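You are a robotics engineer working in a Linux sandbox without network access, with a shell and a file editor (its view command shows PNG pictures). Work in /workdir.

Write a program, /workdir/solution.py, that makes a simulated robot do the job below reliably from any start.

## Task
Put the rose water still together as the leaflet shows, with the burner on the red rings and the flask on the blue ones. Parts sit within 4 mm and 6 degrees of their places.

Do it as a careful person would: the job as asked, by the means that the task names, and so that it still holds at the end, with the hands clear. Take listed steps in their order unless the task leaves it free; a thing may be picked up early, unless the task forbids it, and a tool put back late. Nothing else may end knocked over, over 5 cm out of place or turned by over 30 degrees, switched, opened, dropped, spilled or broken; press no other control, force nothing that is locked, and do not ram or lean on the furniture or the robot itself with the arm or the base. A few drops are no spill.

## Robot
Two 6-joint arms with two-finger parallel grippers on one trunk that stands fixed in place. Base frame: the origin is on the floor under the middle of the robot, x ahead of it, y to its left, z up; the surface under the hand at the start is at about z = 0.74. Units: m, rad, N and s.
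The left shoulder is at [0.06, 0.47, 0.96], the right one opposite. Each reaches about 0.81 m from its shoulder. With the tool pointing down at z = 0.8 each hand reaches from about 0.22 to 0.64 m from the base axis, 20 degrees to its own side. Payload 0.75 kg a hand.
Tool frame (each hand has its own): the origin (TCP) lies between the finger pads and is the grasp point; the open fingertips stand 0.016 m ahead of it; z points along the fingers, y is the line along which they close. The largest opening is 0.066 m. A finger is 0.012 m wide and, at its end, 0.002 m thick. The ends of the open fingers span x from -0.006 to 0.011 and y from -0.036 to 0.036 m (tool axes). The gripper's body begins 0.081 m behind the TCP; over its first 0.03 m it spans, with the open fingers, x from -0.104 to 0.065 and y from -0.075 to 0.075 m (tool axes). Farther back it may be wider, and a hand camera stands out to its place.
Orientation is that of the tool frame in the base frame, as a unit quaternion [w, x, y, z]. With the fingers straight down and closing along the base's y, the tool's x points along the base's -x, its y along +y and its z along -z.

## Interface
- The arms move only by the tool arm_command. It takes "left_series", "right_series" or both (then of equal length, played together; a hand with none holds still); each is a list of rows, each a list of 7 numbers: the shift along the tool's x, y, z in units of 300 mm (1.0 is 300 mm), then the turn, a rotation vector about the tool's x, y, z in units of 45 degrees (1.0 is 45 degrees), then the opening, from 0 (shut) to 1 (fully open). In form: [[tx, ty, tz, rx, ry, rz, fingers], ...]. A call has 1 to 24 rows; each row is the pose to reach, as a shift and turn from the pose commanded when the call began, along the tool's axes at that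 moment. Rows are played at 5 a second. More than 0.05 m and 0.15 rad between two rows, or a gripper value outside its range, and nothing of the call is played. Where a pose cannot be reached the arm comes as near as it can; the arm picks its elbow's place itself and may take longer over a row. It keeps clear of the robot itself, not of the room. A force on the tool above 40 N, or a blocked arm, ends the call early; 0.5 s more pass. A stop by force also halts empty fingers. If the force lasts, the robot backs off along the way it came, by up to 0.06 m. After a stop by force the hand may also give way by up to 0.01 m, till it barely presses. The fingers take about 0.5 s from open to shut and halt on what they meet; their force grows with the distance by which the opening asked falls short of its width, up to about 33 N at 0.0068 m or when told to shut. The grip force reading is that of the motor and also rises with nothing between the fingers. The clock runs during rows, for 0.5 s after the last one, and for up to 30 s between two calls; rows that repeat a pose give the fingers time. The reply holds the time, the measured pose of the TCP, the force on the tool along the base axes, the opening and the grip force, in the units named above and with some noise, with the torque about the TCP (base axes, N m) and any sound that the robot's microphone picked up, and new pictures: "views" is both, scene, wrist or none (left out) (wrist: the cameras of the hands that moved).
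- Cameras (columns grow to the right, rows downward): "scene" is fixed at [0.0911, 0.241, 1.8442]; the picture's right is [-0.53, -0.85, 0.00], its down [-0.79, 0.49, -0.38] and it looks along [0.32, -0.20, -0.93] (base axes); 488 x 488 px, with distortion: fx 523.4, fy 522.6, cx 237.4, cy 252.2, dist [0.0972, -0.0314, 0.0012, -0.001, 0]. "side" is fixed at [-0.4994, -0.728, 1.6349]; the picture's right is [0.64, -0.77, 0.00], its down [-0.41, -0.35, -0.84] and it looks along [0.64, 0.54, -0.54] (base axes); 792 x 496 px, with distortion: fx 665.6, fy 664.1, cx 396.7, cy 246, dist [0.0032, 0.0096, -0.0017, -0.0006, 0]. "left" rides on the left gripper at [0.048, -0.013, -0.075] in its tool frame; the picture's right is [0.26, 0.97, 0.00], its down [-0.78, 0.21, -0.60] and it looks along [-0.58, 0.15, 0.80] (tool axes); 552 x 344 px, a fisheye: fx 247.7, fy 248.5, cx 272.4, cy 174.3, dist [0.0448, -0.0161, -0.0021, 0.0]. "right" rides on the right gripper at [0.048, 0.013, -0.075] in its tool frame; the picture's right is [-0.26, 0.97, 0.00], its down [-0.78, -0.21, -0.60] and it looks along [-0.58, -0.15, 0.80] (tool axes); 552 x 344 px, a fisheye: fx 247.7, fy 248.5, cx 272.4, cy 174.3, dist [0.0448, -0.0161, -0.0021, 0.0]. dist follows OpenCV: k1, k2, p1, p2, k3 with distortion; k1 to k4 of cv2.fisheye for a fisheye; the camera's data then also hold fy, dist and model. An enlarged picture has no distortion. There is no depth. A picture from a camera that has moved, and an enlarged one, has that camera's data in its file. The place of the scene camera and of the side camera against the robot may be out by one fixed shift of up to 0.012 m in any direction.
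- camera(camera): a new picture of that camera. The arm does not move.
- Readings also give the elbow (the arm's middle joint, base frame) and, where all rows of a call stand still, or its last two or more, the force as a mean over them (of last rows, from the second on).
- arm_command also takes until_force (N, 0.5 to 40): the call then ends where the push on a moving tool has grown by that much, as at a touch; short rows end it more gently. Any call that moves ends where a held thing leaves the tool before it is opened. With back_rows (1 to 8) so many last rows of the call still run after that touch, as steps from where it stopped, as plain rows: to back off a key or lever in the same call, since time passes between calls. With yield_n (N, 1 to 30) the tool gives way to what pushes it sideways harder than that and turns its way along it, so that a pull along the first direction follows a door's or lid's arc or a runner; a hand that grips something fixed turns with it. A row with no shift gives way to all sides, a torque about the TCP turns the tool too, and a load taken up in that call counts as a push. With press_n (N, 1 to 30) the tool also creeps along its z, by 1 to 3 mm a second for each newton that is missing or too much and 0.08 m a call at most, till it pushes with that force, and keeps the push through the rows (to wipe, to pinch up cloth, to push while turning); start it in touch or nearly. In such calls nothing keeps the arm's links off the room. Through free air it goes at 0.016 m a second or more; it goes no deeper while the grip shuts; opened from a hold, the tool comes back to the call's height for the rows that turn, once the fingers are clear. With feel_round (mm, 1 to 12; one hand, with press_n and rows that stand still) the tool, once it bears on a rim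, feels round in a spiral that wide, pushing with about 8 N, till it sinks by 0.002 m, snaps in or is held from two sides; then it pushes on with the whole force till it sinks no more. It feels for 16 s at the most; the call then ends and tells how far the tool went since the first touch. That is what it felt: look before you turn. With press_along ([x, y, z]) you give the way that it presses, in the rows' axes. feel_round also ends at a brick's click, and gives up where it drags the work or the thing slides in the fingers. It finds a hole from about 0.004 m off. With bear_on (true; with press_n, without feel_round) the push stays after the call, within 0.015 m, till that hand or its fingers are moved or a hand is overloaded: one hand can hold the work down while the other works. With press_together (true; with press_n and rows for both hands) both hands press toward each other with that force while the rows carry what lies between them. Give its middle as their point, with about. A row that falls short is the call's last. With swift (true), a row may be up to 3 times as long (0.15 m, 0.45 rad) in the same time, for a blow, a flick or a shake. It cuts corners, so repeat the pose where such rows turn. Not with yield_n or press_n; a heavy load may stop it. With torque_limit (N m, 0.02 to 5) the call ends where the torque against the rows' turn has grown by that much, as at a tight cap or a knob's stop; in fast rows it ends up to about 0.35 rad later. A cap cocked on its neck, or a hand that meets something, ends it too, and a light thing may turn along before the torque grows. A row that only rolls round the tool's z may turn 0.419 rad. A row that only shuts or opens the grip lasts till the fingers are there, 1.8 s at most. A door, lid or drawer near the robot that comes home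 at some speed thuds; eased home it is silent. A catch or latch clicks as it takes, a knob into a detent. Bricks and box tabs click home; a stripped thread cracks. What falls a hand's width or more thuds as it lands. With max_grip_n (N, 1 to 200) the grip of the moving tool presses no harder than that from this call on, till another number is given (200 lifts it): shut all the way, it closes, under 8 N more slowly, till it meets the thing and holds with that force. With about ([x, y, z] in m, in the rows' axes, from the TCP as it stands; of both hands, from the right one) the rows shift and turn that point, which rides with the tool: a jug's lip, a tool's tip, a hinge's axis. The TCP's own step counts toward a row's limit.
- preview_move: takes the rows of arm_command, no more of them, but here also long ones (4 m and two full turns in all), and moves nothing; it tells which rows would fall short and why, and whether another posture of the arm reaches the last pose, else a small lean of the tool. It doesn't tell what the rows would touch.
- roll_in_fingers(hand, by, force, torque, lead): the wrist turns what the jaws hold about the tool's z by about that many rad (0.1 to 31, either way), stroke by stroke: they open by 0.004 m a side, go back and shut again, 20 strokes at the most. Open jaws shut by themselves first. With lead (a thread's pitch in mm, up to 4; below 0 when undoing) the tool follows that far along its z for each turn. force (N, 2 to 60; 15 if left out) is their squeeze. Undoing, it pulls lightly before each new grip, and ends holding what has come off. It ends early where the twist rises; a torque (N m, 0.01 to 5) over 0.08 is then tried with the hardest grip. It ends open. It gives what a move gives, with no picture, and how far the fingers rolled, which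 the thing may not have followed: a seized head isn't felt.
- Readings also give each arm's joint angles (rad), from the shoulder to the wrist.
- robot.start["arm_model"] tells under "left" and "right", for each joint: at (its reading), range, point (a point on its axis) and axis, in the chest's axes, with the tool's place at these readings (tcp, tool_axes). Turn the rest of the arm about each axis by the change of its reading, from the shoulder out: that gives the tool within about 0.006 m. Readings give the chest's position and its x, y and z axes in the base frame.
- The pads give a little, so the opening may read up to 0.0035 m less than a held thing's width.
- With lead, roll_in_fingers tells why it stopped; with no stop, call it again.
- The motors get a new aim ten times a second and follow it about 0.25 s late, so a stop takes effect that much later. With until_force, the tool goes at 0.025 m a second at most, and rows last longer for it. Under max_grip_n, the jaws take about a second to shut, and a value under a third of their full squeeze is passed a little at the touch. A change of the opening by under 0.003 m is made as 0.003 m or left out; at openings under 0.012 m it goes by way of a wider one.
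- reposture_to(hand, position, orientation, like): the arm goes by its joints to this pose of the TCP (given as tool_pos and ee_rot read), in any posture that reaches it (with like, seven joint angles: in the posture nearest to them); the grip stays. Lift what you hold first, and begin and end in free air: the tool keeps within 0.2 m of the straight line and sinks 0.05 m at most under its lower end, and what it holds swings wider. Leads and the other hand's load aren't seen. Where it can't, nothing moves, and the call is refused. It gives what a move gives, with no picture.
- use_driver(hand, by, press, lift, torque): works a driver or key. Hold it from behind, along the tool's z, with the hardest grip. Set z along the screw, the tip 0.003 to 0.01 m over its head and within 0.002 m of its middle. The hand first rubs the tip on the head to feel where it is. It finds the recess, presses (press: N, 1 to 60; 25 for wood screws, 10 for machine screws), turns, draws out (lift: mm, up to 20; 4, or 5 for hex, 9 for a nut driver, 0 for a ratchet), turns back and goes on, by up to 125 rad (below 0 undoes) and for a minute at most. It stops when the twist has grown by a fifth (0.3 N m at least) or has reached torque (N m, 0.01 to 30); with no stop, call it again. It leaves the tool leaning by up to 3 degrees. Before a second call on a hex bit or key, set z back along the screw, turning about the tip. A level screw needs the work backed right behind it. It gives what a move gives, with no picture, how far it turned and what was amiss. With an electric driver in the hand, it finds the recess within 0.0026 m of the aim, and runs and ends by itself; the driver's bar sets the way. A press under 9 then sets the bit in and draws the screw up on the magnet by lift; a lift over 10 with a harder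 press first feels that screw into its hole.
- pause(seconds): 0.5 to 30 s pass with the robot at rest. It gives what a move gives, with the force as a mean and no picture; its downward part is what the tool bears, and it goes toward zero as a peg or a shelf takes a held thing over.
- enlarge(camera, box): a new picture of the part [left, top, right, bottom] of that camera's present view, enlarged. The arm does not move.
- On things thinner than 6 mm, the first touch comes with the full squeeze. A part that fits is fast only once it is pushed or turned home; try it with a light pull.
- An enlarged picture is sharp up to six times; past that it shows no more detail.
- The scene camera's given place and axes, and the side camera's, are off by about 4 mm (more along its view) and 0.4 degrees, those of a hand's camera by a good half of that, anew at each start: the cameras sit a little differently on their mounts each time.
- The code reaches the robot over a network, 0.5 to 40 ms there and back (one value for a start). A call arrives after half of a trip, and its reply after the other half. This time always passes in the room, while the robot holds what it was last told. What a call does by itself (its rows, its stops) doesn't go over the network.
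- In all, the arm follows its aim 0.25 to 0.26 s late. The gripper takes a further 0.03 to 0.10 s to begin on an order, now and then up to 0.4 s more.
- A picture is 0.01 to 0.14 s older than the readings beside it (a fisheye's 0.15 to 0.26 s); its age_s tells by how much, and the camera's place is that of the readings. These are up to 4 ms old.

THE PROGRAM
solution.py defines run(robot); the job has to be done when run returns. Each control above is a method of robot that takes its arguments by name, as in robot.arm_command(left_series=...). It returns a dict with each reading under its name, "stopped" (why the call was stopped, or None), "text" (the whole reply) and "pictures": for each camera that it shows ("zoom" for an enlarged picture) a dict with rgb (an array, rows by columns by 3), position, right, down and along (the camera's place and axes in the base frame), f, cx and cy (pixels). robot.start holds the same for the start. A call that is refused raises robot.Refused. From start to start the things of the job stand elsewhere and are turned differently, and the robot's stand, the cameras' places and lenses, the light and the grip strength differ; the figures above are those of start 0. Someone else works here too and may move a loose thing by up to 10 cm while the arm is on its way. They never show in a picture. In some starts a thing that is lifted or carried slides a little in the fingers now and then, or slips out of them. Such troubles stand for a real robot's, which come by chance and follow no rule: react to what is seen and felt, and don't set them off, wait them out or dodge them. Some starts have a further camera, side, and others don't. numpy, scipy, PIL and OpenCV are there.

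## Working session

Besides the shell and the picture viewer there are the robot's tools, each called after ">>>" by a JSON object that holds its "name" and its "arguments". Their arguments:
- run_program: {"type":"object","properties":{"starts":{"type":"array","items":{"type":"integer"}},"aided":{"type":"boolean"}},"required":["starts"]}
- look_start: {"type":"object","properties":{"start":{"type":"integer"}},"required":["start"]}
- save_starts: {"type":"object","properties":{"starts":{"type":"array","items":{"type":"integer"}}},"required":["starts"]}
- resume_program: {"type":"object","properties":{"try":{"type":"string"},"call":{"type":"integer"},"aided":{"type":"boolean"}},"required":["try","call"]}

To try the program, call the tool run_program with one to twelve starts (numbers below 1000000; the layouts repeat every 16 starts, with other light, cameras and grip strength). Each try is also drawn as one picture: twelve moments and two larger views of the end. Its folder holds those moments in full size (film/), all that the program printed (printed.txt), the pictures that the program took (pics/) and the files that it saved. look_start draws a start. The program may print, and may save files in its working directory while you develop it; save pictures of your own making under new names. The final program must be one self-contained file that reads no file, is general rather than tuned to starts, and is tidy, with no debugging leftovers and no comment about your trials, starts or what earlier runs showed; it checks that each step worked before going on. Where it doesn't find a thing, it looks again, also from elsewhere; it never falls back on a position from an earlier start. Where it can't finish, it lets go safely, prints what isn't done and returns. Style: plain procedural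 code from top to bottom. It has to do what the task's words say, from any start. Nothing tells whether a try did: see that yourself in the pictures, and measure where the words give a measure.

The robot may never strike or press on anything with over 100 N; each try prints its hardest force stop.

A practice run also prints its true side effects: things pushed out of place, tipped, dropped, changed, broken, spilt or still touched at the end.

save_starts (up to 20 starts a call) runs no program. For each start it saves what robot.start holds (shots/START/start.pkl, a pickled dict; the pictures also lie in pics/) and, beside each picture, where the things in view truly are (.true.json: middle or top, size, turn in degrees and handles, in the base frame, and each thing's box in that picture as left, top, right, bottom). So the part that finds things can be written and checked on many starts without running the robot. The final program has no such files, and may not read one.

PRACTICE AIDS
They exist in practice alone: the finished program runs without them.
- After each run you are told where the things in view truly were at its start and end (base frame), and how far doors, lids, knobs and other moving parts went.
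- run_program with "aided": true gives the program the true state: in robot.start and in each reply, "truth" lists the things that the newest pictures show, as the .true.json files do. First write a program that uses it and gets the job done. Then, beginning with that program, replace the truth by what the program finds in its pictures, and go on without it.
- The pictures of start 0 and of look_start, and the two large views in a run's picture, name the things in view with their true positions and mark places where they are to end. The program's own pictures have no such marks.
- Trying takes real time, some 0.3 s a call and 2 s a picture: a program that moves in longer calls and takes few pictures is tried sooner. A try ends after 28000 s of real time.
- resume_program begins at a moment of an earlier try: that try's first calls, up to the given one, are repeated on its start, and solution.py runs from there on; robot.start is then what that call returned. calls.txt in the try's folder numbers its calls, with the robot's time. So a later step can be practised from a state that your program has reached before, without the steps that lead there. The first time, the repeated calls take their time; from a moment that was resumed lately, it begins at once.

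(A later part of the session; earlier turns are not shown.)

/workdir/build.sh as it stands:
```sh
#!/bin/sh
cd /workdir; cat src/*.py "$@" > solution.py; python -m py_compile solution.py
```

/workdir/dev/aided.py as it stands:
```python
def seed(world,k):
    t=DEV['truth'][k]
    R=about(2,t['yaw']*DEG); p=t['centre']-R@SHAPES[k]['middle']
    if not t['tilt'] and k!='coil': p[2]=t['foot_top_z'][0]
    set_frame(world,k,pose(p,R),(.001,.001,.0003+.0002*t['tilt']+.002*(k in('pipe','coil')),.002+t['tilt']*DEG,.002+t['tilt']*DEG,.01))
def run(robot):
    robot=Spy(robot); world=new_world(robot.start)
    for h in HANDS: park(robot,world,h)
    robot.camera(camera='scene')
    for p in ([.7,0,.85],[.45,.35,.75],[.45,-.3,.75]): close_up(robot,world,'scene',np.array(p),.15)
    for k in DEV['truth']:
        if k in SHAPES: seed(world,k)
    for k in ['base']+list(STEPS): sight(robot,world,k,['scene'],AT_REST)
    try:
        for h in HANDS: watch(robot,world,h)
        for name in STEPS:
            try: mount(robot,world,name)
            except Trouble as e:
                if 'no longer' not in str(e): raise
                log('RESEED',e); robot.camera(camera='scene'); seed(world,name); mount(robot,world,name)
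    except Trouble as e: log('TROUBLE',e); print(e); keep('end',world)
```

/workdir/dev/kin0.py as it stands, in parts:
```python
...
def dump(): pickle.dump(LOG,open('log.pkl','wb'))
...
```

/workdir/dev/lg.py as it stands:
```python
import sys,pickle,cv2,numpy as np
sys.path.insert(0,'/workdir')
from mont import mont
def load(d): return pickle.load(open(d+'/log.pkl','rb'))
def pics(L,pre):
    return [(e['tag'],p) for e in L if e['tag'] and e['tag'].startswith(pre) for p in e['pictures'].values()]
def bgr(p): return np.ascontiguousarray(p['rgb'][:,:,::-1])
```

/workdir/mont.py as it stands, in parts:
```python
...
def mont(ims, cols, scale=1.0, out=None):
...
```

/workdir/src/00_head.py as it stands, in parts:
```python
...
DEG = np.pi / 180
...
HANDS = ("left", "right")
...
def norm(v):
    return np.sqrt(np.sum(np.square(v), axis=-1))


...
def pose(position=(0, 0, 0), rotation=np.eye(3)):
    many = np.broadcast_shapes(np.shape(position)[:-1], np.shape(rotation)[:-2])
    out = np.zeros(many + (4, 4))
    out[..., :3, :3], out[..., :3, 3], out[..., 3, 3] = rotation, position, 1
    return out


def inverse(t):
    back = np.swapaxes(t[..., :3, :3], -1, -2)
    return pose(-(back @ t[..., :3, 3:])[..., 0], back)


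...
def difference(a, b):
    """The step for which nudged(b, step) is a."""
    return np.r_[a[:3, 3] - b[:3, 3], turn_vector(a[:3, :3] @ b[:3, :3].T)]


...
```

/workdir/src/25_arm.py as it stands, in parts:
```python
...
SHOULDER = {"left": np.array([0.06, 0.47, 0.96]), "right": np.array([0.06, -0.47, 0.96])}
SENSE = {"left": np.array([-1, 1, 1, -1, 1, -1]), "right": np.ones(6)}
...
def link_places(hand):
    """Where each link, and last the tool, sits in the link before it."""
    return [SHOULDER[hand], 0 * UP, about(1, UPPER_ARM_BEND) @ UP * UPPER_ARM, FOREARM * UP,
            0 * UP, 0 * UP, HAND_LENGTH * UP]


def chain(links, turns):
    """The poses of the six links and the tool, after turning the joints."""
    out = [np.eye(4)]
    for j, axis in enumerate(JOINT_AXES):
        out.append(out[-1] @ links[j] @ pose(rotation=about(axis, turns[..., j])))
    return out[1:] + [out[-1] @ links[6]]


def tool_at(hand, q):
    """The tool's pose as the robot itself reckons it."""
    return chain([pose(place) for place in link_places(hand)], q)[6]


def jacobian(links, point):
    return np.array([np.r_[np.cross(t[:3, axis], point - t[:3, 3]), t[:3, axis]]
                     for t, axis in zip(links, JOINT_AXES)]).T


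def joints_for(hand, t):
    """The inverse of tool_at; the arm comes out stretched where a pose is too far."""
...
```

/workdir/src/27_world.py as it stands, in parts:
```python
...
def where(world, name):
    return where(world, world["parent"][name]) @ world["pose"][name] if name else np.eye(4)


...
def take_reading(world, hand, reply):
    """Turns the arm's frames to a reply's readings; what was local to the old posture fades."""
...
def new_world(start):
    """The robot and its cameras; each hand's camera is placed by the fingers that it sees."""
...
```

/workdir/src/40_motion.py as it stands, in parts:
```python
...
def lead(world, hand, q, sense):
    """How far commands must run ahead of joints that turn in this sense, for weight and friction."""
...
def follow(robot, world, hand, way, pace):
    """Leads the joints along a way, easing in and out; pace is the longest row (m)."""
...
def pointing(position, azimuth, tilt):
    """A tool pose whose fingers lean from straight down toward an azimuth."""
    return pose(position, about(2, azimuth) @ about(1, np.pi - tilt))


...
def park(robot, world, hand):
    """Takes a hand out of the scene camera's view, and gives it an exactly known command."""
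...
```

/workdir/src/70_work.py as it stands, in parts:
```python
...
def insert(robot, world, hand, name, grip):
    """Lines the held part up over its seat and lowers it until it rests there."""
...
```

>>> {"name": "run_program", "arguments": {"starts": [11], "aided": true}}

```text
start 11: the program ran to its end; ended at 695 s after 568 calls; force stops 0; side effects: none; picture: runs/015_start11/film.png
truly, at the start (base frame, m): still base middle [0.454, 0.044, 0.751], turned -93.0 degrees; spirit burner middle [0.333, 0.268, 0.767], turned -89.0 degrees; wick holder middle [0.53, 0.332, 0.765], turned -64.0 degrees; stove ring middle [0.343, 0.459, 0.783], turned -58.0 degrees; copper boiler middle [0.601, 0.438, 0.778], turned 10.0 degrees; brass column middle [0.411, 0.357, 0.776], turned -89.0 degrees; petal basket middle [0.428, 0.268, 0.777], turned -89.0 degrees; onion dome middle [0.509, 0.271, 0.779], turned 1.0 degrees; blue flask middle [0.326, -0.16, 0.775], turned 85.0 degrees; small funnel middle [0.335, -0.066, 0.757], turned -6.0 degrees; tripod middle [0.46, -0.378, 0.795], turned 164.0 degrees; cooling bucket middle [0.411, -0.17, 0.785], turned -88.0 degrees; cooling coil middle [0.403, -0.27, 0.803], turned -88.0 degrees; swan neck pipe middle [0.519, -0.216, 0.797], turned -88.0 degrees; thermometer middle [0.552, -0.373, 0.764], turned -80.0 degrees; boiler board middle [0.436, 0.363, 0.752], turned -89.0 degrees
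truly, at the end (base frame, m): still base middle [0.454, 0.044, 0.751], turned -93.0 degrees; spirit burner middle [0.458, 0.107, 0.773], turned 33.0 degrees; stove ring middle [0.457, 0.108, 0.789], turned 23.0 degrees; copper boiler middle [0.457, 0.109, 0.847], turned -34.0 degrees; brass column middle [0.457, 0.109, 0.896], turned -3.0 degrees; petal basket middle [0.458, 0.109, 0.909], turned -101.0 degrees; onion dome middle [0.457, 0.109, 0.943], turned -10.0 degrees; blue flask middle [0.449, -0.027, 0.781], turned 170.0 degrees; small funnel middle [0.449, -0.026, 0.811], turned 33.0 degrees; tripod middle [0.45, -0.027, 0.801], turned 147.0 degrees; cooling bucket middle [0.45, -0.026, 0.875], turned -75.0 degrees; cooling coil middle [0.45, -0.026, 0.884], turned 20.0 degrees; swan neck pipe middle [0.454, 0.042, 0.967], turned -93.0 degrees; thermometer middle [0.458, 0.109, 1.01], turned 26.0 degrees; boiler board middle [0.436, 0.363, 0.752], turned -89.0 degrees; still leaflet middle [0.71, -0.043, 0.873], turned -80.0 degrees
```

```bash
cd /workdir; grep -E "GRASP|width|DONE|NOTSEEN|TEXT|RESEED" runs/015_start11/log.txt; grep -n "GRASP burner" runs/015_start11/log.txt
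```

```text
25 p21 GRASP burner left tilt 8 w 0.048 q [-0.6  0.4  2.1 -0.1  0.7  2.4]
34 p24   width 47.1 of 48 33.5
53 p33 DONE burner [ 0.7 -0.3  0.9] 0.3 {'centre': [0.457, 0.107, 0.773], 'tilt': 0, 'foot_top_z': [0.756, 0.79]} real 67 cpu 6
53 p33 GRASP wick left tilt 8 w 0.014 q [-0.3  0.6  1.6  0.   0.7  0.1]
73 p36   width 12.9 of 14 32.8
96 p45 DONE wick [-0.3 -0.8  0.8] 2.1 {'centre': [0.458, 0.106, 0.794], 'tilt': 0, 'foot_top_z': [0.778, 0.809]} real 130 cpu 9
96 p45 GRASP stove left tilt 15 w 0.003 q [ 0.   0.3  2.2 -0.3  0.8  2.3]
105 p48   width 2.3 of 3 33.1
143 p61 DONE stove [ 0.2 -0.4  0.6] 0.9 {'centre': [0.457, 0.107, 0.789], 'tilt': 0, 'foot_top_z': [0.756, 0.822]} real 204 cpu 13
143 p61 GRASP boiler left tilt 15 w 0.056 q [-0.1  0.8  1.2  0.   1.1  0.1]
155 p64   width 55.5 of 56 32.8
178 p73 DONE boiler [ 1.3 -1.2  0.9] 0.6 {'centre': [0.457, 0.108, 0.847], 'tilt': 0, 'foot_top_z': [0.815, 0.879]} real 254 cpu 15
178 p73 GRASP column left tilt 15 w 0.056 q [-0.2  0.4  1.9 -0.2  0.9  2.3]
186 p76   width 54.3 of 56 32.4
204 p85 DONE column [ 0.9 -1.7  1.2] 0.6 {'centre': [0.456, 0.109, 0.896], 'tilt': 0, 'foot_top_z': [0.87, 0.923]} real 294 cpu 18
204 p85 GRASP basket left tilt 8 w 0.013000000000000001 q [-0.5  0.4  1.9  0.   0.6 -0. ]
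218 p88   width 11.8 of 13 32.7
243 p97 DONE basket [ 1.6 -1.2  1.4] 0.7 {'centre': [0.457, 0.109, 0.909], 'tilt': 0, 'foot_top_z': [0.882, 0.936]} real 357 cpu 20
243 p97 GRASP dome left tilt 8 w 0.017 q [-0.4  0.6  1.6 -0.   0.8  0.1]
253 p100   width 16.0 of 17 33.1
274 p109 DONE dome [ 0.2 -0.2  0.7] 0.4 {'centre': [0.458, 0.11, 0.943], 'tilt': 0, 'foot_top_z': [0.914, 0.972]} real 406 cpu 23
277 p110 GRASP flask right tilt 15 w 0.018000000000000002 q [ 1.   0.5  1.9 -0.3  0.9  1.8]
287 p113   width 17.1 of 18 33.2
308 p122 DONE flask [-0.4  0.8 -0.7] 0.7 {'centre': [0.45, -0.026, 0.781], 'tilt': 0, 'foot_top_z': [0.756, 0.806]} real 465 cpu 27
308 p122 GRASP funnel right tilt 15 w 0.038 q [ 1.   0.6  1.6 -0.3  0.7  1.1]
317 p125   width 36.9 of 38 32.9
340 p134 DONE funnel [ 0.6 -0.3 -0.7] 0.9 {'centre': [0.449, -0.026, 0.811], 'tilt': 0, 'foot_top_z': [0.794, 0.828]} real 519 cpu 29
340 p134 GRASP tripod right tilt 8 w 0.012 q [ 0.1  0.3  1.9  0.   0.8 -0.1]
349 p137   width 11.4 of 12 33.1
406 p154 DONE tripod [ 0.4  1.3 -0.5] 0.5 {'centre': [0.45, -0.027, 0.801], 'tilt': 0, 'foot_top_z': [0.756, 0.846]} real 660 cpu 34
406 p154 GRASP bucket right tilt 15 w 0.003 q [ 0.8  0.4  1.8  0.1  0.6 -0. ]
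419 p157   width 2.7 of 3 33.0
437 p166 DONE bucket [ 1.7  0.5 -0.2] 0.4 {'centre': [0.45, -0.027, 0.875], 'tilt': 0, 'foot_top_z': [0.84, 0.91]} real 706 cpu 37
437 p166 GRASP coil right tilt 23 w 0.016 q [ 0.7  0.4  1.8 -0.4  1.1  2.1]
446 p169   width 16.3 of 16 32.4
480 p178 DONE coil [0.9 0.6 0.9] 0.4 {'centre': [0.45, -0.026, 0.884], 'tilt': 0, 'foot_top_z': [0.833, 0.935]} real 799 cpu 42
480 p178 GRASP pipe right tilt 33 w 0.01 q [ 0.3  0.5  1.7  0.7  0.6 -1.7]
498 p181   width 8.7 of 10 33.1
521 p190 DONE pipe [-0.8 -0.5  0.6] 0.2 {'centre': [0.453, 0.042, 0.967], 'tilt': 0, 'foot_top_z': [0.923, 1.012]} real 874 cpu 44
521 p190 GRASP thermometer right tilt 52 w 0.03 q [ 0.5  0.8  1.7 -1.2  1.   2.3]
533 p193   width 28.5 of 30 33.3
568 p206 DONE thermometer [-2.4 -1.   1.3] 0.7 {'centre': [0.458, 0.109, 1.01], 'tilt': 0, 'foot_top_z': [0.996, 1.024]} real 962 cpu 47
18:25 p21 GRASP burner left tilt 8 w 0.048 q [-0.6  0.4  2.1 -0.1  0.7  2.4]
```

View /workdir/runs/015_start11/film.png

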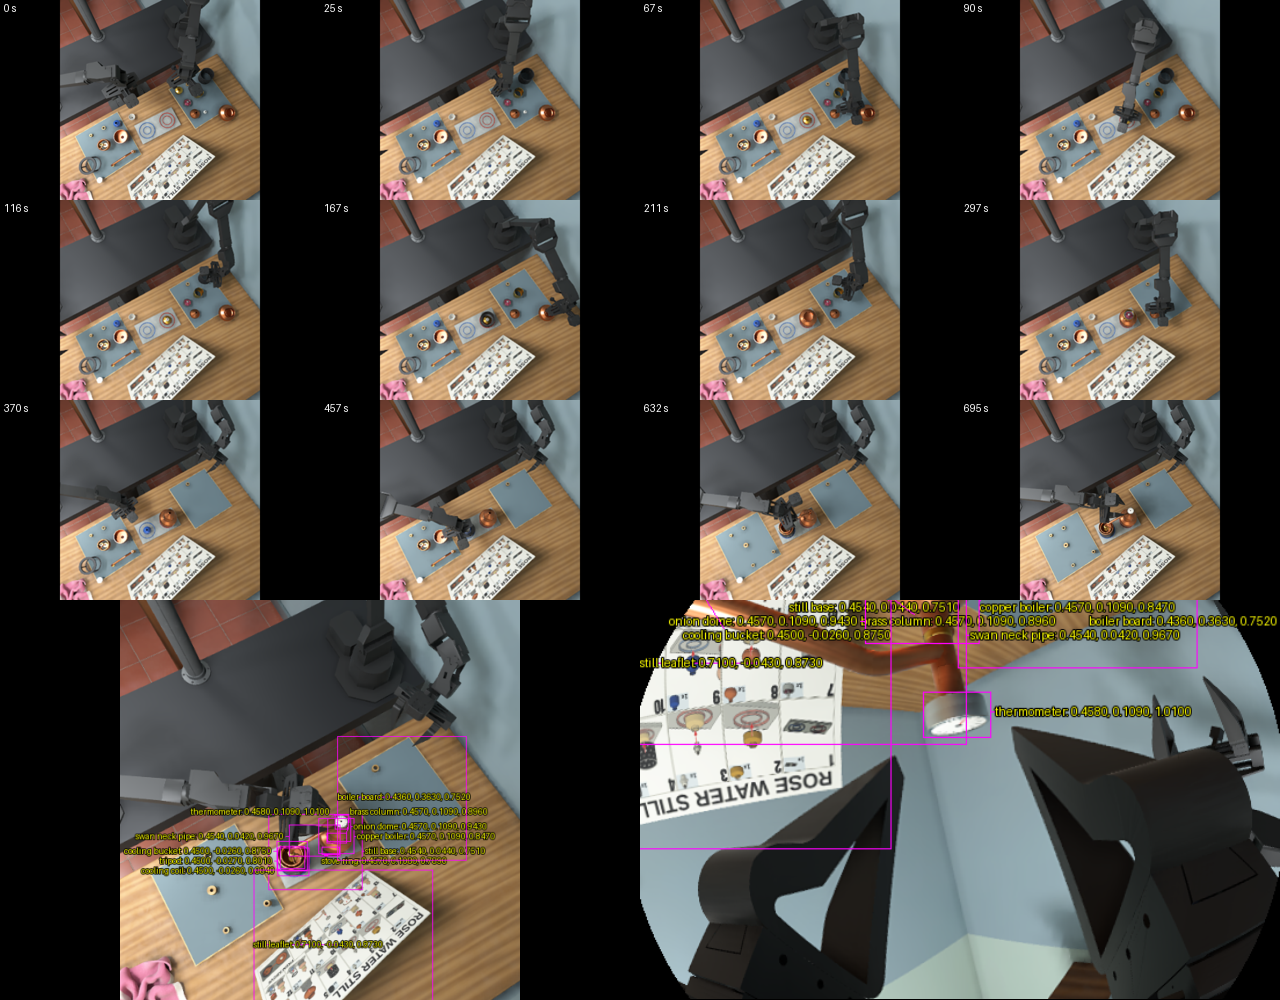

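```bash
cd /workdir; awk '/GRASP wick/,/DONE stove/' runs/015_start11/log.txt; awk '/GRASP tripod/,/DONE tripod/' runs/015_start11/log.txt
```

```text
53 p33 GRASP wick left tilt 8 w 0.014 q [-0.3  0.6  1.6  0.   0.7  0.1]
56 p34   around left [ 0.1  0.3  0.2  6.2 -7.7 -1.6]
57 p35   see wick l0.74/61 d [ 0.1  0.4 -0.3] [ 0.3 -0.1  0. ] hands 0.0 0.0 
58 p35    glide [-1.7  0.9 -1.5] F [0.8, -0.2, 4.7]
63 p35   settle 5 [-1.8  0.9 -1.5] -> [-0.5  0.3 -0.1]
64 p36   see wick l0.71/60 d [-0.   0.1 -0. ] [ 0.1 -0.   0. ] hands 0.3 0.0 
65 p36    glide [ 2.  -1.   1.8] F [-9.8, 3.5, 3.3]
71 p36   settle 6 [ 2.  -1.1  1.8] -> [ 2.9 -0.   1.1]
73 p36   width 12.9 of 14 32.8
74 p36    glide [-0.6  0.1 -0.2] F [0.0, -0.2, -7.5]
75 p37   see wick l0.58/55 d [0.1 1.6 0.3] [ 2.7  0.4 -0.4] hands 0.2 0.0 
78 p39   see wick l0.47/55 r0.69/43 d [ 0.8 -0.1 -2.1] [ 0.3  0.3 -0. ] hands 2.4 0.1 off [-1.5  2.9 30.2] 0.7
79 p39    glide [-1.6  1.5 -2.2] F [-1.0, 1.2, 3.8]
81 p41   see wick l0.60/55 r0.69/42 d [-0.3  0.2  0.8] [-0.1 -0.3 -0. ] hands 0.8 0.0 off [ 0.1  0.9 13.2] 0.4
87 p41   settle 6 [ 0.1  0.9 -1.8] -> [ 0.9 -2.6  1.3]
88 p41    glide [-0.9  0.9 -0.8] F [1.2, -2.5, 3.8]
89 p41    glide [ 1.2 -0.2  1.2] F [-13.2, 12.4, 4.8]
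91 p43   see wick l0.62/50 r0.64/31 d [-0.   0.   0.6] [-0.6  1.5  0.2] hands 0.4 0.0 off [ 0.  -0.3 -0.3] 1.3
94 p43    glide [ 0.1 -0.7 -1.1] F [1.3, 0.4, -7.5]
96 p45   see wick l0.64/59 r0.80/49 d [-0.5  0.4 -0. ] [ 0.2 -0.5 -0. ] hands 0.3 0.1 off [-0.2  0.4 -0.3] 1.4
96 p45 DONE wick [-0.3 -0.8  0.8] 2.1 {'centre': [0.458, 0.106, 0.794], 'tilt': 0, 'foot_top_z': [0.778, 0.809]} real 130 cpu 9
96 p45 GRASP stove left tilt 15 w 0.003 q [ 0.   0.3  2.2 -0.3  0.8  2.3]
99 p46   around left [-0.8  1.2 -1.6 -1.8  0.4  3.9]
100 p47   see stove l0.65/236 d [0.3 0.4 0.8] [-0.2 -0.2 -0. ] hands 0.3 0.0 
101 p47    glide [-0.3 -0.1 -0.3] F [1.6, 1.6, 4.0]
101 p47   settle 0 [-0.3 -0.1 -0.3] -> [-0.3 -0.1 -0.3]
102 p48   see stove l0.66/227 d [-0.2 -0.2 -0.6] [-0.2  0.1 -0. ] hands 0.3 0.0 
103 p48    glide [ 0.2  0.7 -0.1] F [1.4, 0.3, 5.2]
103 p48   settle 0 [ 0.1  0.8 -0.1] -> [ 0.1  0.8 -0.1]
105 p48   width 2.3 of 3 33.1
106 p48    glide [ 1.4 -0.3 -0.9] F [-0.5, -0.2, -9.8]
107 p49   see stove l0.80/210 d [-1.7  0.2 -0.8] [ 1.  -0.3 -0.3] hands 1.8 0.0 
110 p51   see stove l0.82/210 r0.74/184 d [-0.  -0.1  0.1] [-0.1 -0.   0. ] hands 2.3 0.1 off [-2.7  0.7 70.7] 0.9
111 p51    glide [-2.  -0.1 -3.6] F [1.7, -1.6, 3.5]
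112 p51   settle 1 [-2.7  0.3 -3.4] -> [ 1.4 -0.7 -0.9]
113 p51    glide [-0.2  1.3 -1. ] F [1.4, -0.7, 3.0]
113 p51   settle 0 [-0.4  1.2 -0.8] -> [-0.4  1.2 -0.8]
114 p51    glide [-1.1  0.6 -1.7] F [2.4, -1.3, 2.8]
114 p51   settle 0 [-1.1  0.8 -1.7] -> [-1.1  0.8 -1.7]
115 p51    glide [-1.7  0.9 -1.1] F [-0.7, 0.1, 2.4]
117 p53   see stove l0.68/200 r0.73/188 d [0.4 0.4 0.4] [-0.5  0.6  0.1] hands 0.5 0.2 off [-2.3  1.8  7.8] 0.7
123 p53   settle 6 [-2.3  1.8 -0.2] -> [ 1.3 -1.1  2.7]
124 p53    glide [1.  0.8 3.7] F [0.5, 0.4, 6.3]
126 p55   see stove l0.62/200 r0.69/174 d [-0.6 -0.7 -1.4] [ 1.8 -0.2 -0.5] hands 0.8 0.1 off [-0.3 -1.2  3.8] 1.8
127 p55    glide [ 1.  -0.1 -0.7] F [2.7, -0.9, -7.7]
129 p57   see stove l0.69/200 r0.76/189 d [-0.1  0.1  0.8] [-0.6 -0.1  0.1] hands 0.2 0.0 off [ 1.4 -0.1  7.3] 0.4
135 p57   settle 6 [ 1.4 -0.1 -0.7] -> [-1.4  1.5 -1.8]
136 p57    glide [-0.4 -0.1  1.5] F [-3.2, 1.4, 7.3]
138 p59   see stove l0.66/178 r0.75/150 d [ 0.1  0.  -0.2] [ 0. -0. -0.] hands 0.2 0.0 off [-0.3 -0.   1. ] 0.3
141 p59    glide [ 0.6 -1.7  2.8] F [10.7, -8.0, -3.6]
143 p61   see stove l0.63/206 r0.74/167 d [ 0.1 -0.2 -0.4] [ 0.6  0.1 -0. ] hands 1.1 0.0 off [-0.3  0.3  0.6] 0.3
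143 p61 DONE stove [ 0.2 -0.4  0.6] 0.9 {'centre': [0.457, 0.107, 0.789], 'tilt': 0, 'foot_top_z': [0.756, 0.822]} real 204 cpu 13
340 p134 GRASP tripod right tilt 8 w 0.012 q [ 0.1  0.3  1.9  0.   0.8 -0.1]
343 p135   around right [-0.5  0.2  1.1  3.7  1.  -4. ]
344 p136   see tripod r0.87/421 d [-0.   0.3  0.6] [ 0.2  0.2 -0.3] hands 0.0 0.1 
345 p136    glide [-1.   0.3 -0.8] F [-0.9, -0.2, 3.7]
345 p136   settle 0 [-1.1  0.2 -0.8] -> [-1.1  0.2 -0.8]
346 p137   see tripod r0.86/393 d [ 0.3  0.2 -0.2] [ 0.  -0.   0.2] hands 0.0 0.2 
347 p137    glide [-0.2  0.4 -0.1] F [2.9, 0.0, 4.1]
347 p137   settle 0 [-0.2  0.4 -0.1] -> [-0.2  0.4 -0.1]
349 p137   width 11.4 of 12 33.1
350 p137    glide [ 0.8 -1.5 -1.4] F [-0.8, 0.1, -7.4]
351 p138   see tripod r0.88/369 d [ 0.4  0.3 -0.4] [-0.1 -0.  -1.7] hands 0.0 0.7 
354 p140   see tripod l0.87/414 r0.77/369 d [ 0.2 -0.2 -0.2] [ 0.1  0.1 -0.3] hands 0.1 1.8 off [-3.1 -0.4 85.6] 0.5
355 p140    glide [-0.8  1.6  0. ] F [8.9, 9.9, -2.1]
355 p140   settle 0 [-0.8  1.7  0.1] -> [-0.8  1.7  0.1]
356 p140    glide [ 1.3 -1.5 -4.6] F [3.6, 3.7, 3.3]
357 p140   settle 1 [ 1.5 -2.  -4.8] -> [-1.3  0.7 -0.9]
358 p140    glide [-0.4 -0.  -2.4] F [2.6, 3.1, 3.0]
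364 p140   settle 6 [-0.8 -0.3 -2.5] -> [-0.7 -0.5 -2.8]
365 p140    glide [ 0.3 -0.6 -2.8] F [1.5, 2.4, 3.4]
367 p140   settle 2 [-0.6 -1.3 -3.1] -> [ 0.1 -0.3 -0.8]
368 p140    glide [0.6 0.3 2.3] F [14.1, 16.3, -2.9]
370 p142   see tripod l0.86/306 r0.78/294 d [ 0.1 -0.1  0.3] [ 0.2 -0.  -0. ] hands 0.2 0.2 off [ 0.2  0.3 11. ] 0.3
376 p142   settle 6 [0.2 0.3 3. ] -> [-1.2  7.   3. ]
377 p142    glide [ 1.9 -1.   0.3] F [6.9, 7.9, 12.9]
379 p144   see tripod l0.81/302 r0.77/290 d [ 1.7  3.1 -3.9] [-4.7  2.5  0. ] hands 0.1 0.3 off [-0.8  6.   3.4] 5.1
380 p144    glide [ 0.3  0.2 -2.5] F [-10.3, -13.9, -1.8]
382 p146   see tripod l0.80/308 r0.76/290 d [-0.5 -2.1  2.4] [ 3.2 -1.  -0.7] hands 0.0 0.3 off [ 1.  -4.8  4.1] 3.5
386 p146   settle 4 [ 1.  -4.8 -3.9] -> [-0.   0.5  1.1]
387 p146    glide [ 1.1 -0.2  4.9] F [8.4, 10.9, -2.5]
389 p148   see tripod l0.84/299 r0.74/292 d [-0.  -0.4  0.1] [ 0.4 -0.1 -0.1] hands 0.1 0.3 off [ 1.8 -1.   3.8] 0.6
390 p148    glide [1.4 0.9 4.9] F [8.4, 8.7, -5.0]
392 p150   see tripod l0.85/289 r0.77/298 d [0.  0.1 0.3] [0.1 0.  0. ] hands 0.1 0.4 off [ 2.4  1.4 13.4] 0.4
398 p150   settle 6 [2.4 1.4 5.4] -> [-1.5 -1.4  0.9]
399 p150    glide [ 2.1  0.1 -0.4] F [4.1, 4.0, 5.8]
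401 p152   see tripod l0.86/280 r0.76/287 d [ 0.4 -0.3 -0.3] [ 0.1  0.4 -0.3] hands 0.1 0.8 off [ 1.4 -0.2 -0.4] 0.2
404 p152    glide [0.  2.6 4. ] F [2.4, 2.9, -5.2]
406 p154   see tripod l0.86/291 r0.79/355 d [-0.1 -0.  -0.1] [0. 0. 0.] hands 0.0 0.8 off [ 1.3 -0.2 -0.5] 0.2
406 p154 DONE tripod [ 0.4  1.3 -0.5] 0.5 {'centre': [0.45, -0.027, 0.801], 'tilt': 0, 'foot_top_z': [0.756, 0.846]} real 660 cpu 34
```

```bash
cd /workdir && cat > dev/e8.py <<'E'
import pickle
def run(robot):
    world=new_world(robot.start); rng=np.random.default_rng(int(abs(robot.start['left_tool_pos'][0])*1e5)); D=[]
    for h in HANDS: park(robot,world,h)
    for k in range(2):
        for h in HANDS:
            s=np.sign(SHOULDER[h][1]); rho=rng.uniform(.38,.6); az=-s*.5
            p=SHOULDER[h]+rho*np.array([np.cos(az),np.sin(az),0]); p[2]=.93
            q=joints_for(h,pointing(p,az,.25)); follow(robot,world,h,np.linspace(world[h]['q'],q,30),.035)
        Q={h:world[h]['q'].copy() for h in HANDS}
        for h in HANDS: world[h]['bias']*=0
        for i in range(130):
            n=rng.choice([1,2,4]); ser={}; rec={}
            for h in HANDS:
                a=world[h]; d=Q[h]+rng.uniform(-1,1,6)*.008-a['q']
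                aim=np.where(rng.random(6)<.5,a['q']+d+lead(world,h,a['q'],np.sign(d)),a['aim'])
                t0=tool_at(h,a['aim']); st=np.array([difference(inverse(t0)@tool_at(h,a['aim']+(aim-a['aim'])*f),np.eye(4)) for f in {1:[1],2:[.8,1],4:[.6,.8,.93,1]}[n]])
                ser[h+'_series']=np.c_[st[:,:3]/.3,st[:,3:]/(45*DEG),np.ones(n)].tolist(); rec[h]=(a['aim'],aim,a['q']); a['aim']=aim
            r=robot.arm_command(**ser)
            for h in HANDS:
                take_reading(world,h,r); D.append((h,k,n,*rec[h],world[h]['q'],r['time']))
    pickle.dump(D,open('fr.pkl','wb'))
E
./build.sh dev/e8.py
```

```text
(no output)
```

>>> {"name": "run_program", "arguments": {"starts": [11,8], "aided": true}}

```text
start 11: the program ran to its end; ended at 281 s after 266 calls; force stops 0; side effects: none; picture: runs/016_start11/film.png
truly, at the start (base frame, m): still base middle [0.454, 0.044, 0.751], turned -93.0 degrees; spirit burner middle [0.333, 0.268, 0.767], turned -89.0 degrees; wick holder middle [0.53, 0.332, 0.765], turned -64.0 degrees; stove ring middle [0.343, 0.459, 0.783], turned -58.0 degrees; copper boiler middle [0.601, 0.438, 0.778], turned 10.0 degrees; brass column middle [0.411, 0.357, 0.776], turned -89.0 degrees; petal basket middle [0.428, 0.268, 0.777], turned -89.0 degrees; onion dome middle [0.509, 0.271, 0.779], turned 1.0 degrees; blue flask middle [0.326, -0.16, 0.775], turned 85.0 degrees; small funnel middle [0.335, -0.066, 0.757], turned -6.0 degrees; tripod middle [0.46, -0.378, 0.795], turned 164.0 degrees; cooling bucket middle [0.411, -0.17, 0.785], turned -88.0 degrees; cooling coil middle [0.403, -0.27, 0.803], turned -88.0 degrees; swan neck pipe middle [0.519, -0.216, 0.797], turned -88.0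 degrees; thermometer middle [0.552, -0.373, 0.764], turned -80.0 degrees; boiler board middle [0.436, 0.363, 0.752], turned -89.0 degrees
truly, at the end (base frame, m): still base middle [0.454, 0.044, 0.751], turned -93.0 degrees; spirit burner middle [0.333, 0.268, 0.767], turned -89.0 degrees; wick holder middle [0.53, 0.332, 0.765], turned -64.0 degrees; stove ring middle [0.343, 0.459, 0.783], turned -58.0 degrees; copper boiler middle [0.601, 0.438, 0.778], turned 10.0 degrees; brass column middle [0.411, 0.357, 0.776], turned -89.0 degrees; petal basket middle [0.428, 0.268, 0.777], turned -89.0 degrees; onion dome middle [0.509, 0.271, 0.779], turned 1.0 degrees; blue flask middle [0.326, -0.16, 0.775], turned 85.0 degrees; small funnel middle [0.335, -0.066, 0.757], turned -6.0 degrees; tripod middle [0.46, -0.378, 0.795], turned 164.0 degrees; cooling bucket middle [0.411, -0.17, 0.785], turned -88.0 degrees; cooling coil middle [0.403, -0.27, 0.803], turned -88.0 degrees; swan neck pipe middle [0.519, -0.216, 0.797], turned -88.0 degrees; thermometer middle [0.552, -0.373, 0.764], turned -80.0 degrees; still leaflet middle [0.71, -0.043, 0.873], turned -80.0 degrees

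start 8: the program ran to its end; ended at 280 s after 266 calls; force stops 0; side effects: none; picture: runs/016_start8/film.png
truly, at the start (base frame, m): still base middle [0.478, 0.051, 0.751], turned -90.0 degrees; spirit burner middle [0.312, 0.237, 0.767], turned 18.0 degrees; wick holder middle [0.437, 0.445, 0.765], turned -115.0 degrees; stove ring middle [0.36, 0.493, 0.78], turned 106.0 degrees; copper boiler middle [0.579, 0.424, 0.782], turned 64.0 degrees; brass column middle [0.385, 0.349, 0.776], turned 100.0 degrees; petal basket middle [0.422, 0.245, 0.777], turned -91.0 degrees; onion dome middle [0.502, 0.295, 0.779], turned -56.0 degrees; blue flask middle [0.384, -0.133, 0.775], turned -22.0 degrees; small funnel middle [0.314, -0.104, 0.757], turned -177.0 degrees; tripod middle [0.328, -0.252, 0.795], turned 57.0 degrees; cooling bucket middle [0.48, -0.17, 0.785], turned -81.0 degrees; cooling coil middle [0.483, -0.351, 0.801], turned 61.0 degrees; swan neck pipe middle [0.55, -0.219, 0.797], turned -90.0 degrees; thermometer middle [0.298, -0.353, 0.764], turned 58.0 degrees; boiler board middle [0.433, 0.34, 0.752], turned -91.0 degrees
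truly, at the end (base frame, m): still base middle [0.478, 0.051, 0.751], turned -90.0 degrees; spirit burner middle [0.312, 0.237, 0.767], turned 18.0 degrees; wick holder middle [0.437, 0.445, 0.765], turned -115.0 degrees; stove ring middle [0.36, 0.493, 0.78], turned 106.0 degrees; copper boiler middle [0.579, 0.424, 0.782], turned 64.0 degrees; brass column middle [0.385, 0.349, 0.776], turned 100.0 degrees; petal basket middle [0.422, 0.245, 0.777], turned -91.0 degrees; onion dome middle [0.502, 0.295, 0.779], turned -56.0 degrees; blue flask middle [0.384, -0.133, 0.775], turned -22.0 degrees; small funnel middle [0.314, -0.104, 0.757], turned -177.0 degrees; tripod middle [0.328, -0.252, 0.795], turned 57.0 degrees; cooling bucket middle [0.48, -0.17, 0.785], turned -81.0 degrees; cooling coil middle [0.483, -0.351, 0.801], turned 61.0 degrees; swan neck pipe middle [0.55, -0.219, 0.797], turned -90.0 degrees; thermometer middle [0.298, -0.353, 0.764], turned 58.0 degrees; cooler board middle [0.438, -0.262, 0.771], turned -90.0 degrees
```

```bash
cd /workdir && cat > dev/t14.py <<'E'
from vz import *
D=pickle.load(open('runs/016_start11/fr.pkl','rb'))
ims=[]
for h,k in (('left',0),('right',0),('right',1)):
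    R=[d for d in D if d[0]==h and d[1]==k]
    n=np.array([d[2] for d in R]); a0,a1,q0,q1=(np.array([d[i] for d in R])*1e3 for i in (3,4,5,6))
    print(h,k,q0[0])
    for j in range(5):
        im=np.full((300,300,3),255,np.uint8); x=(a1-q0)[:,j]; y=(q1-q0)[:,j]; c=(x.max()+x.min())/2; s=140/(x.max()-c)
        for g in range(-100,100,5):
            cv2.line(im,(int(150+(g-c)*s),0),(int(150+(g-c)*s),300),(220,220,220) if g else (0,0,0)); cv2.line(im,(0,150-g*8),(300,150-g*8),(220,220,220) if g else (0,0,0))
        for xx,yy,nn,da in zip(x,y,n,(a1-a0)[:,j]): cv2.circle(im,(int(150+(xx-c)*s),int(150-yy*8)),2,{1:(0,0,255),2:(0,160,0),4:(255,0,0)}[nn] if abs(da)>1e-6 else (0,0,0),-1)
        ims.append(im)
mont(ims,5,out='v/a.png')
E
python dev/t14.py
```

```text
left 0 [-502.35  271.56 1672.12    0.23  945.88    0.  ]
right 0 [ 502.95   16.16 2020.46   -0.02  851.6     3.  ]
right 1 [ 497.59  749.57  875.81    0.19 1264.53   -3.  ]
```

View /workdir/v/a.png

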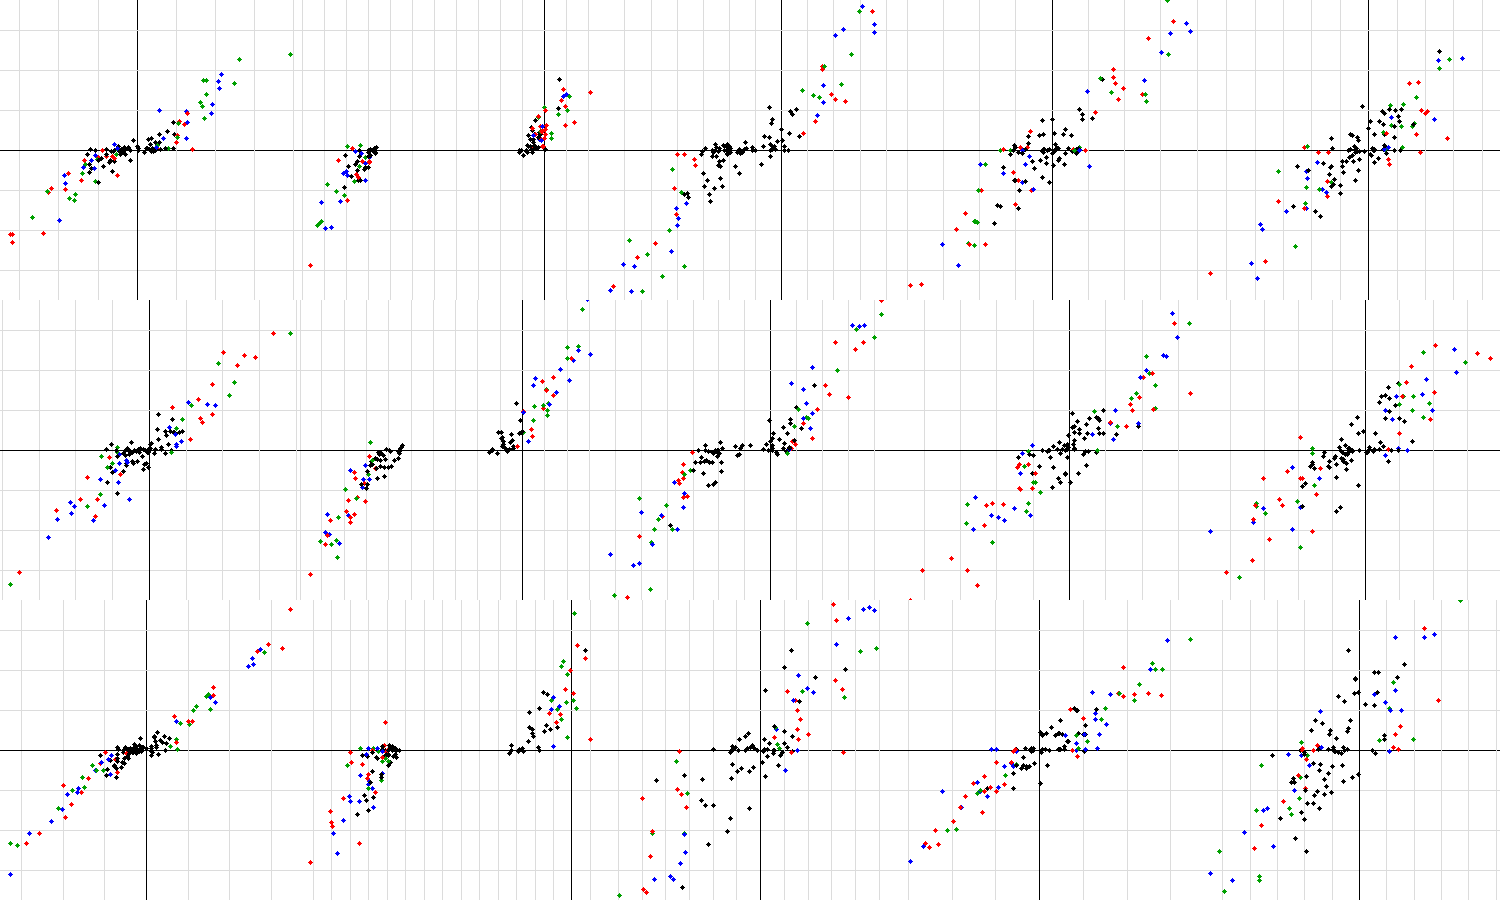

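```bash
cd /workdir && cat > dev/t14.py <<'E'
from vz import *
for f in ('runs/016_start11/fr.pkl','runs/016_start8/fr.pkl'):
  D=pickle.load(open(f,'rb'))
  for h in HANDS:
   for k in (0,1):
    R=[d for d in D if d[0]==h and d[1]==k]
    n=np.array([d[2] for d in R]); a0,a1,q0,q1=(np.array([d[i] for d in R])*1e3 for i in (3,4,5,6))
    links=chain([pose(p) for p in link_places(h)],q0[0]/1e3); J=jacobian(links,links[6][:3,3]); Ji=np.linalg.inv(J)
    out=norm((links[3][:2,3]+links[6][:2,3])/2-SHOULDER[h][:2])
    sag=np.array([0,0,6,0,2,0])+out*np.array([0,48,0,0,0,0]); fr=np.array([2.3,6.5,9,2.5,4.5,4])+out*np.array([0,26,0,0,0,0])
    x=a1-q0+sag; big=np.abs(x)>fr+2.5; lag=a1-q1; res=np.full_like(x,np.nan); E=np.zeros((2,6))
    for j in range(6):
        for i,s in enumerate((1,-1)):
            m=big[:,j]&(x[:,j]*s>0); E[i,j]=lag[m,j].mean(); res[m,j]=lag[m,j]-E[i,j]
    def cor(i,j):
        m=big[:,i]&big[:,j]; return np.corrcoef(res[m,i],res[m,j])[0,1]
    print(h[0],'out %.2f'%out,'centre',E.mean(0).round(1),'half',((E[0]-E[1])/2).round(1),'sd',np.nanstd(res,0).round(1),'per mm',norm(Ji[:,:3]).round(1),'cor12 %.2f cor24 %.2f'%(cor(1,2),cor(2,4)),[round(np.nanmean((res*np.sign(x))[n==i]),1) for i in (1,2,4)])
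E
python dev/t14.py
```

```text
l out 0.44 centre [ -0.6 -21.4  -6.5  -0.5  -2.   -1. ] half [ 3.6 19.9  6.5  2.5  5.2  2.9] sd [1.6 2.1 3.3 2.8 3.6 3.8] per mm [2.4 3.3 4.9 0.7 3.3 2.8] cor12 -0.71 cor24 -0.72 [np.float64(0.4), np.float64(-0.3), np.float64(-0.2)]
l out 0.52 centre [ -0.2 -25.5  -7.5  -1.1  -0.3  -1.9] half [ 3.4 21.6  5.3  2.3  4.1  3.4] sd [1.4 2.1 4.2 2.4 3.9 2.8] per mm [2.  3.7 6.4 0.6 3.8 2.2] cor12 -0.68 cor24 -0.67 [np.float64(0.5), np.float64(-0.1), np.float64(-0.4)]
r out 0.36 centre [ -0.4 -16.6  -4.8   0.   -2.1   0.7] half [ 2.4 15.5  7.6  2.7  4.   3.3] sd [2.  2.  2.7 2.7 3.4 4.3] per mm [3.  3.4 4.2 1.  3.4 3.6] cor12 -0.80 cor24 -0.71 [np.float64(0.2), np.float64(-0.2), np.float64(-0.1)]
r out 0.57 centre [ -1.  -30.3  -1.8   0.7  -3.7   0.1] half [ 2.3 22.1  5.1  2.4  3.9  4. ] sd [1.  3.6 5.9 1.7 4.4 2.3] per mm [1.8 5.2 9.9 0.5 5.3 1.9] cor12 -0.79 cor24 -0.72 [np.float64(0.3), np.float64(-0.2), np.float64(-0.1)]
l out 0.49 centre [  0.4 -23.7  -8.3  -0.3  -0.5   0.8] half [ 3.1 21.2  6.7  3.1  4.1  3.1] sd [1.8 2.7 4.4 2.5 4.  3.2] per mm [2.2 3.5 5.7 0.6 3.5 2.4] cor12 -0.50 cor24 -0.53 [np.float64(0.7), np.float64(-0.3), np.float64(-0.5)]
l out 0.51 centre [ -0.3 -26.2  -7.3   1.    0.4  -0.8] half [ 2.6 21.8  6.5  2.6  3.9  3.3] sd [1.8 2.2 4.3 3.2 3.  3.6] per mm [2.  3.7 6.3 0.6 3.7 2.2] cor12 -0.62 cor24 -0.41 [np.float64(-0.2), np.float64(0.0), np.float64(0.1)]
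r out 0.48 centre [  0.6 -23.3  -6.7   0.4  -1.8   1.1] half [ 3.1 20.2  7.4  2.9  2.8  3.6] sd [1.8 2.9 3.2 2.7 4.  3.4] per mm [2.2 3.4 5.5 0.6 3.5 2.4] cor12 -0.65 cor24 -0.88 [np.float64(-0.1), np.float64(0.4), np.float64(-0.3)]
r out 0.46 centre [  1.7 -23.3  -6.5   0.2   0.    2. ] half [ 2.9 19.5  8.   3.   3.1  4.1] sd [2.2 2.5 4.2 3.  4.  3.7] per mm [2.3 3.3 5.1 0.7 3.4 2.6] cor12 -0.65 cor24 -0.80 [np.float64(0.4), np.float64(-0.3), np.float64(-0.0)]
```

```bash
cd /workdir && cat >> dev/t14.py <<'E'
    st=(a1-a0)@J.T; S=globals().setdefault('S',[]); sd=np.sqrt(norm(Ji[:,:3])**2*.65**2+norm(Ji[:,3:])**2*2.5**2)
    for j in range(5): S+=[(norm(s[:3]),norm(s[3:]),r/sd[j],j) for s,r in zip(st,res[:,j]) if r==r]
    A=globals().setdefault('A',[]); z=res/sd; A+=[(a,b) for a,b in zip(z[1:].ravel(),z[:-1].ravel()) if a==a and b==b]
S=np.array(S)
for lo,hi in ((0,1.5),(1.5,3),(3,5),(5,8),(8,15),(15,50)):
    m=(S[:,0]>lo)&(S[:,0]<hi)&(S[:,3]<3); print(lo,hi,m.sum(),S[m,2].std().round(2))
print(np.corrcoef(np.array(A).T)[0,1])
E
python dev/t14.py | tail -7
```

```text
0 1.5 36 0.75
1.5 3 70 0.77
3 5 132 0.76
5 8 156 0.89
8 15 431 0.8
15 50 501 1.01
0.04503940163270764
```

```bash
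cd /workdir && cat > dev/e8.py <<'E'
import pickle
np.set_printoptions(precision=2,suppress=True,linewidth=200)
def run(robot):
    world=new_world(robot.start); h='right'
    park(robot,world,h); p=np.array([.47,-.15,.93])
    q=joints_for(h,pointing(p,.6,.25)); follow(robot,world,h,np.linspace(world[h]['q'],q,30),.035)
    A=world[h]['aim']; B=A+np.array([.02,-.08,.05,.03,.04,.03]); D={}
    def go(b,fr,**kw):
        a=world[h]['aim']; t0=tool_at(h,a); world[h]['aim']=b
        if fr is None:
            g=tool_at(h,b); r=robot.reposture_to(hand=h,position=g[:3,3].tolist(),orientation=np.roll(Rotation.from_matrix(g[:3,:3]).as_quat(),1).tolist(),like=np.insert(b*SENSE[h],2,0).tolist())
        else:
            st=np.array([difference(inverse(t0)@tool_at(h,a+(b-a)*f),np.eye(4)) for f in fr]).round(9)
            r=robot.arm_command(right_series=np.c_[st[:,:3]/.3,st[:,3:]/(45*DEG),np.ones(len(fr))].tolist(),**kw)
        take_reading(world,h,r); return np.r_[(world[h]['q']-b)*1e3,r['time']]
    for name,fr,kw in (('1row',[1],{}),('24',np.linspace(0,1,25)[1:],{}),('hold',[.5,1,1,1,1,1,1,1],{}),('ease',1-.6**np.r_[1:16,99],{}),('until',[1],{'until_force':40}),('repo',None,{})):
        R=[];Z=[]
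        for i in range(10):
            t=go(B,[1])[-1]; R.append(go(A,fr,**kw)); R[-1][-1]-=t
            if name in('1row','repo'): go(A,[1]); Z.append(go(A,[1])-R[-1])
        print(name,np.mean(R,0),np.std(R,0)[:6])
        if Z: print(' zero',np.mean(Z,0)[:6],np.std(Z,0)[:6])
E
./build.sh dev/e8.py
```

```text
(no output)
```

>>> {"name": "run_program", "arguments": {"starts": [11], "aided": true}}

```text
start 11: the program ran to its end; ended at 228 s after 162 calls; force stops 0; side effects: none; picture: runs/017_start11/film.png
truly, at the start (base frame, m): still base middle [0.454, 0.044, 0.751], turned -93.0 degrees; spirit burner middle [0.333, 0.268, 0.767], turned -89.0 degrees; wick holder middle [0.53, 0.332, 0.765], turned -64.0 degrees; stove ring middle [0.343, 0.459, 0.783], turned -58.0 degrees; copper boiler middle [0.601, 0.438, 0.778], turned 10.0 degrees; brass column middle [0.411, 0.357, 0.776], turned -89.0 degrees; petal basket middle [0.428, 0.268, 0.777], turned -89.0 degrees; onion dome middle [0.509, 0.271, 0.779], turned 1.0 degrees; blue flask middle [0.326, -0.16, 0.775], turned 85.0 degrees; small funnel middle [0.335, -0.066, 0.757], turned -6.0 degrees; tripod middle [0.46, -0.378, 0.795], turned 164.0 degrees; cooling bucket middle [0.411, -0.17, 0.785], turned -88.0 degrees; cooling coil middle [0.403, -0.27, 0.803], turned -88.0 degrees; swan neck pipe middle [0.519, -0.216, 0.797], turned -88.0 degrees; thermometer middle [0.552, -0.373, 0.764], turned -80.0 degrees; boiler board middle [0.436, 0.363, 0.752], turned -89.0 degrees
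truly, at the end (base frame, m): still base middle [0.454, 0.044, 0.751], turned -93.0 degrees; spirit burner middle [0.333, 0.268, 0.767], turned -89.0 degrees; wick holder middle [0.53, 0.332, 0.765], turned -64.0 degrees; stove ring middle [0.343, 0.459, 0.783], turned -58.0 degrees; copper boiler middle [0.601, 0.438, 0.778], turned 10.0 degrees; brass column middle [0.411, 0.357, 0.776], turned -89.0 degrees; petal basket middle [0.428, 0.268, 0.777], turned -89.0 degrees; onion dome middle [0.509, 0.271, 0.779], turned 1.0 degrees; blue flask middle [0.326, -0.16, 0.775], turned 85.0 degrees; small funnel middle [0.335, -0.066, 0.757], turned -6.0 degrees; tripod middle [0.46, -0.378, 0.795], turned 164.0 degrees; cooling bucket middle [0.411, -0.17, 0.785], turned -88.0 degrees; cooling coil middle [0.403, -0.27, 0.803], turned -88.0 degrees; swan neck pipe middle [0.519, -0.216, 0.797], turned -88.0 degrees; thermometer middle [0.552, -0.373, 0.764], turned -80.0 degrees; cooler board middle [0.408, -0.262, 0.771], turned -88.0 degrees
1row [-0.2   3.62 15.54  6.02  6.5  -2.82  0.77] [2.27 2.62 4.31 2.08 6.2  3.29]
 zero [-0.32  2.93 -2.62 -1.8  -0.98 -0.6 ] [0.62 0.86 1.12 1.84 1.18 0.92]
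24 [ 1.59  7.29 11.86  3.65  5.64  1.88  5.34] [0.81 2.41 3.44 2.05 3.34 2.83]
hold [ 4.37  6.92 14.43  0.48  3.18  4.78  2.16] [1.39 2.81 4.97 2.7  3.75 2.81]
ease [ 3.04  8.58 10.    1.47  3.38  3.98  3.71] [1.07 1.26 2.38 2.26 2.72 1.14]
until [4.77 9.05 9.53 2.31 5.92 4.78 1.9 ] [0.99 3.29 7.07 1.72 4.68 3.94]
repo [ 1.67  4.17 15.63  4.94  6.34  2.38  0.81] [0.86 1.52 2.61 2.61 3.32 1.96]
 zero [-0.26  2.87 -3.48 -1.72 -0.36 -1.5 ] [0.35 1.57 2.38 2.52 1.03 1.5 ]
```

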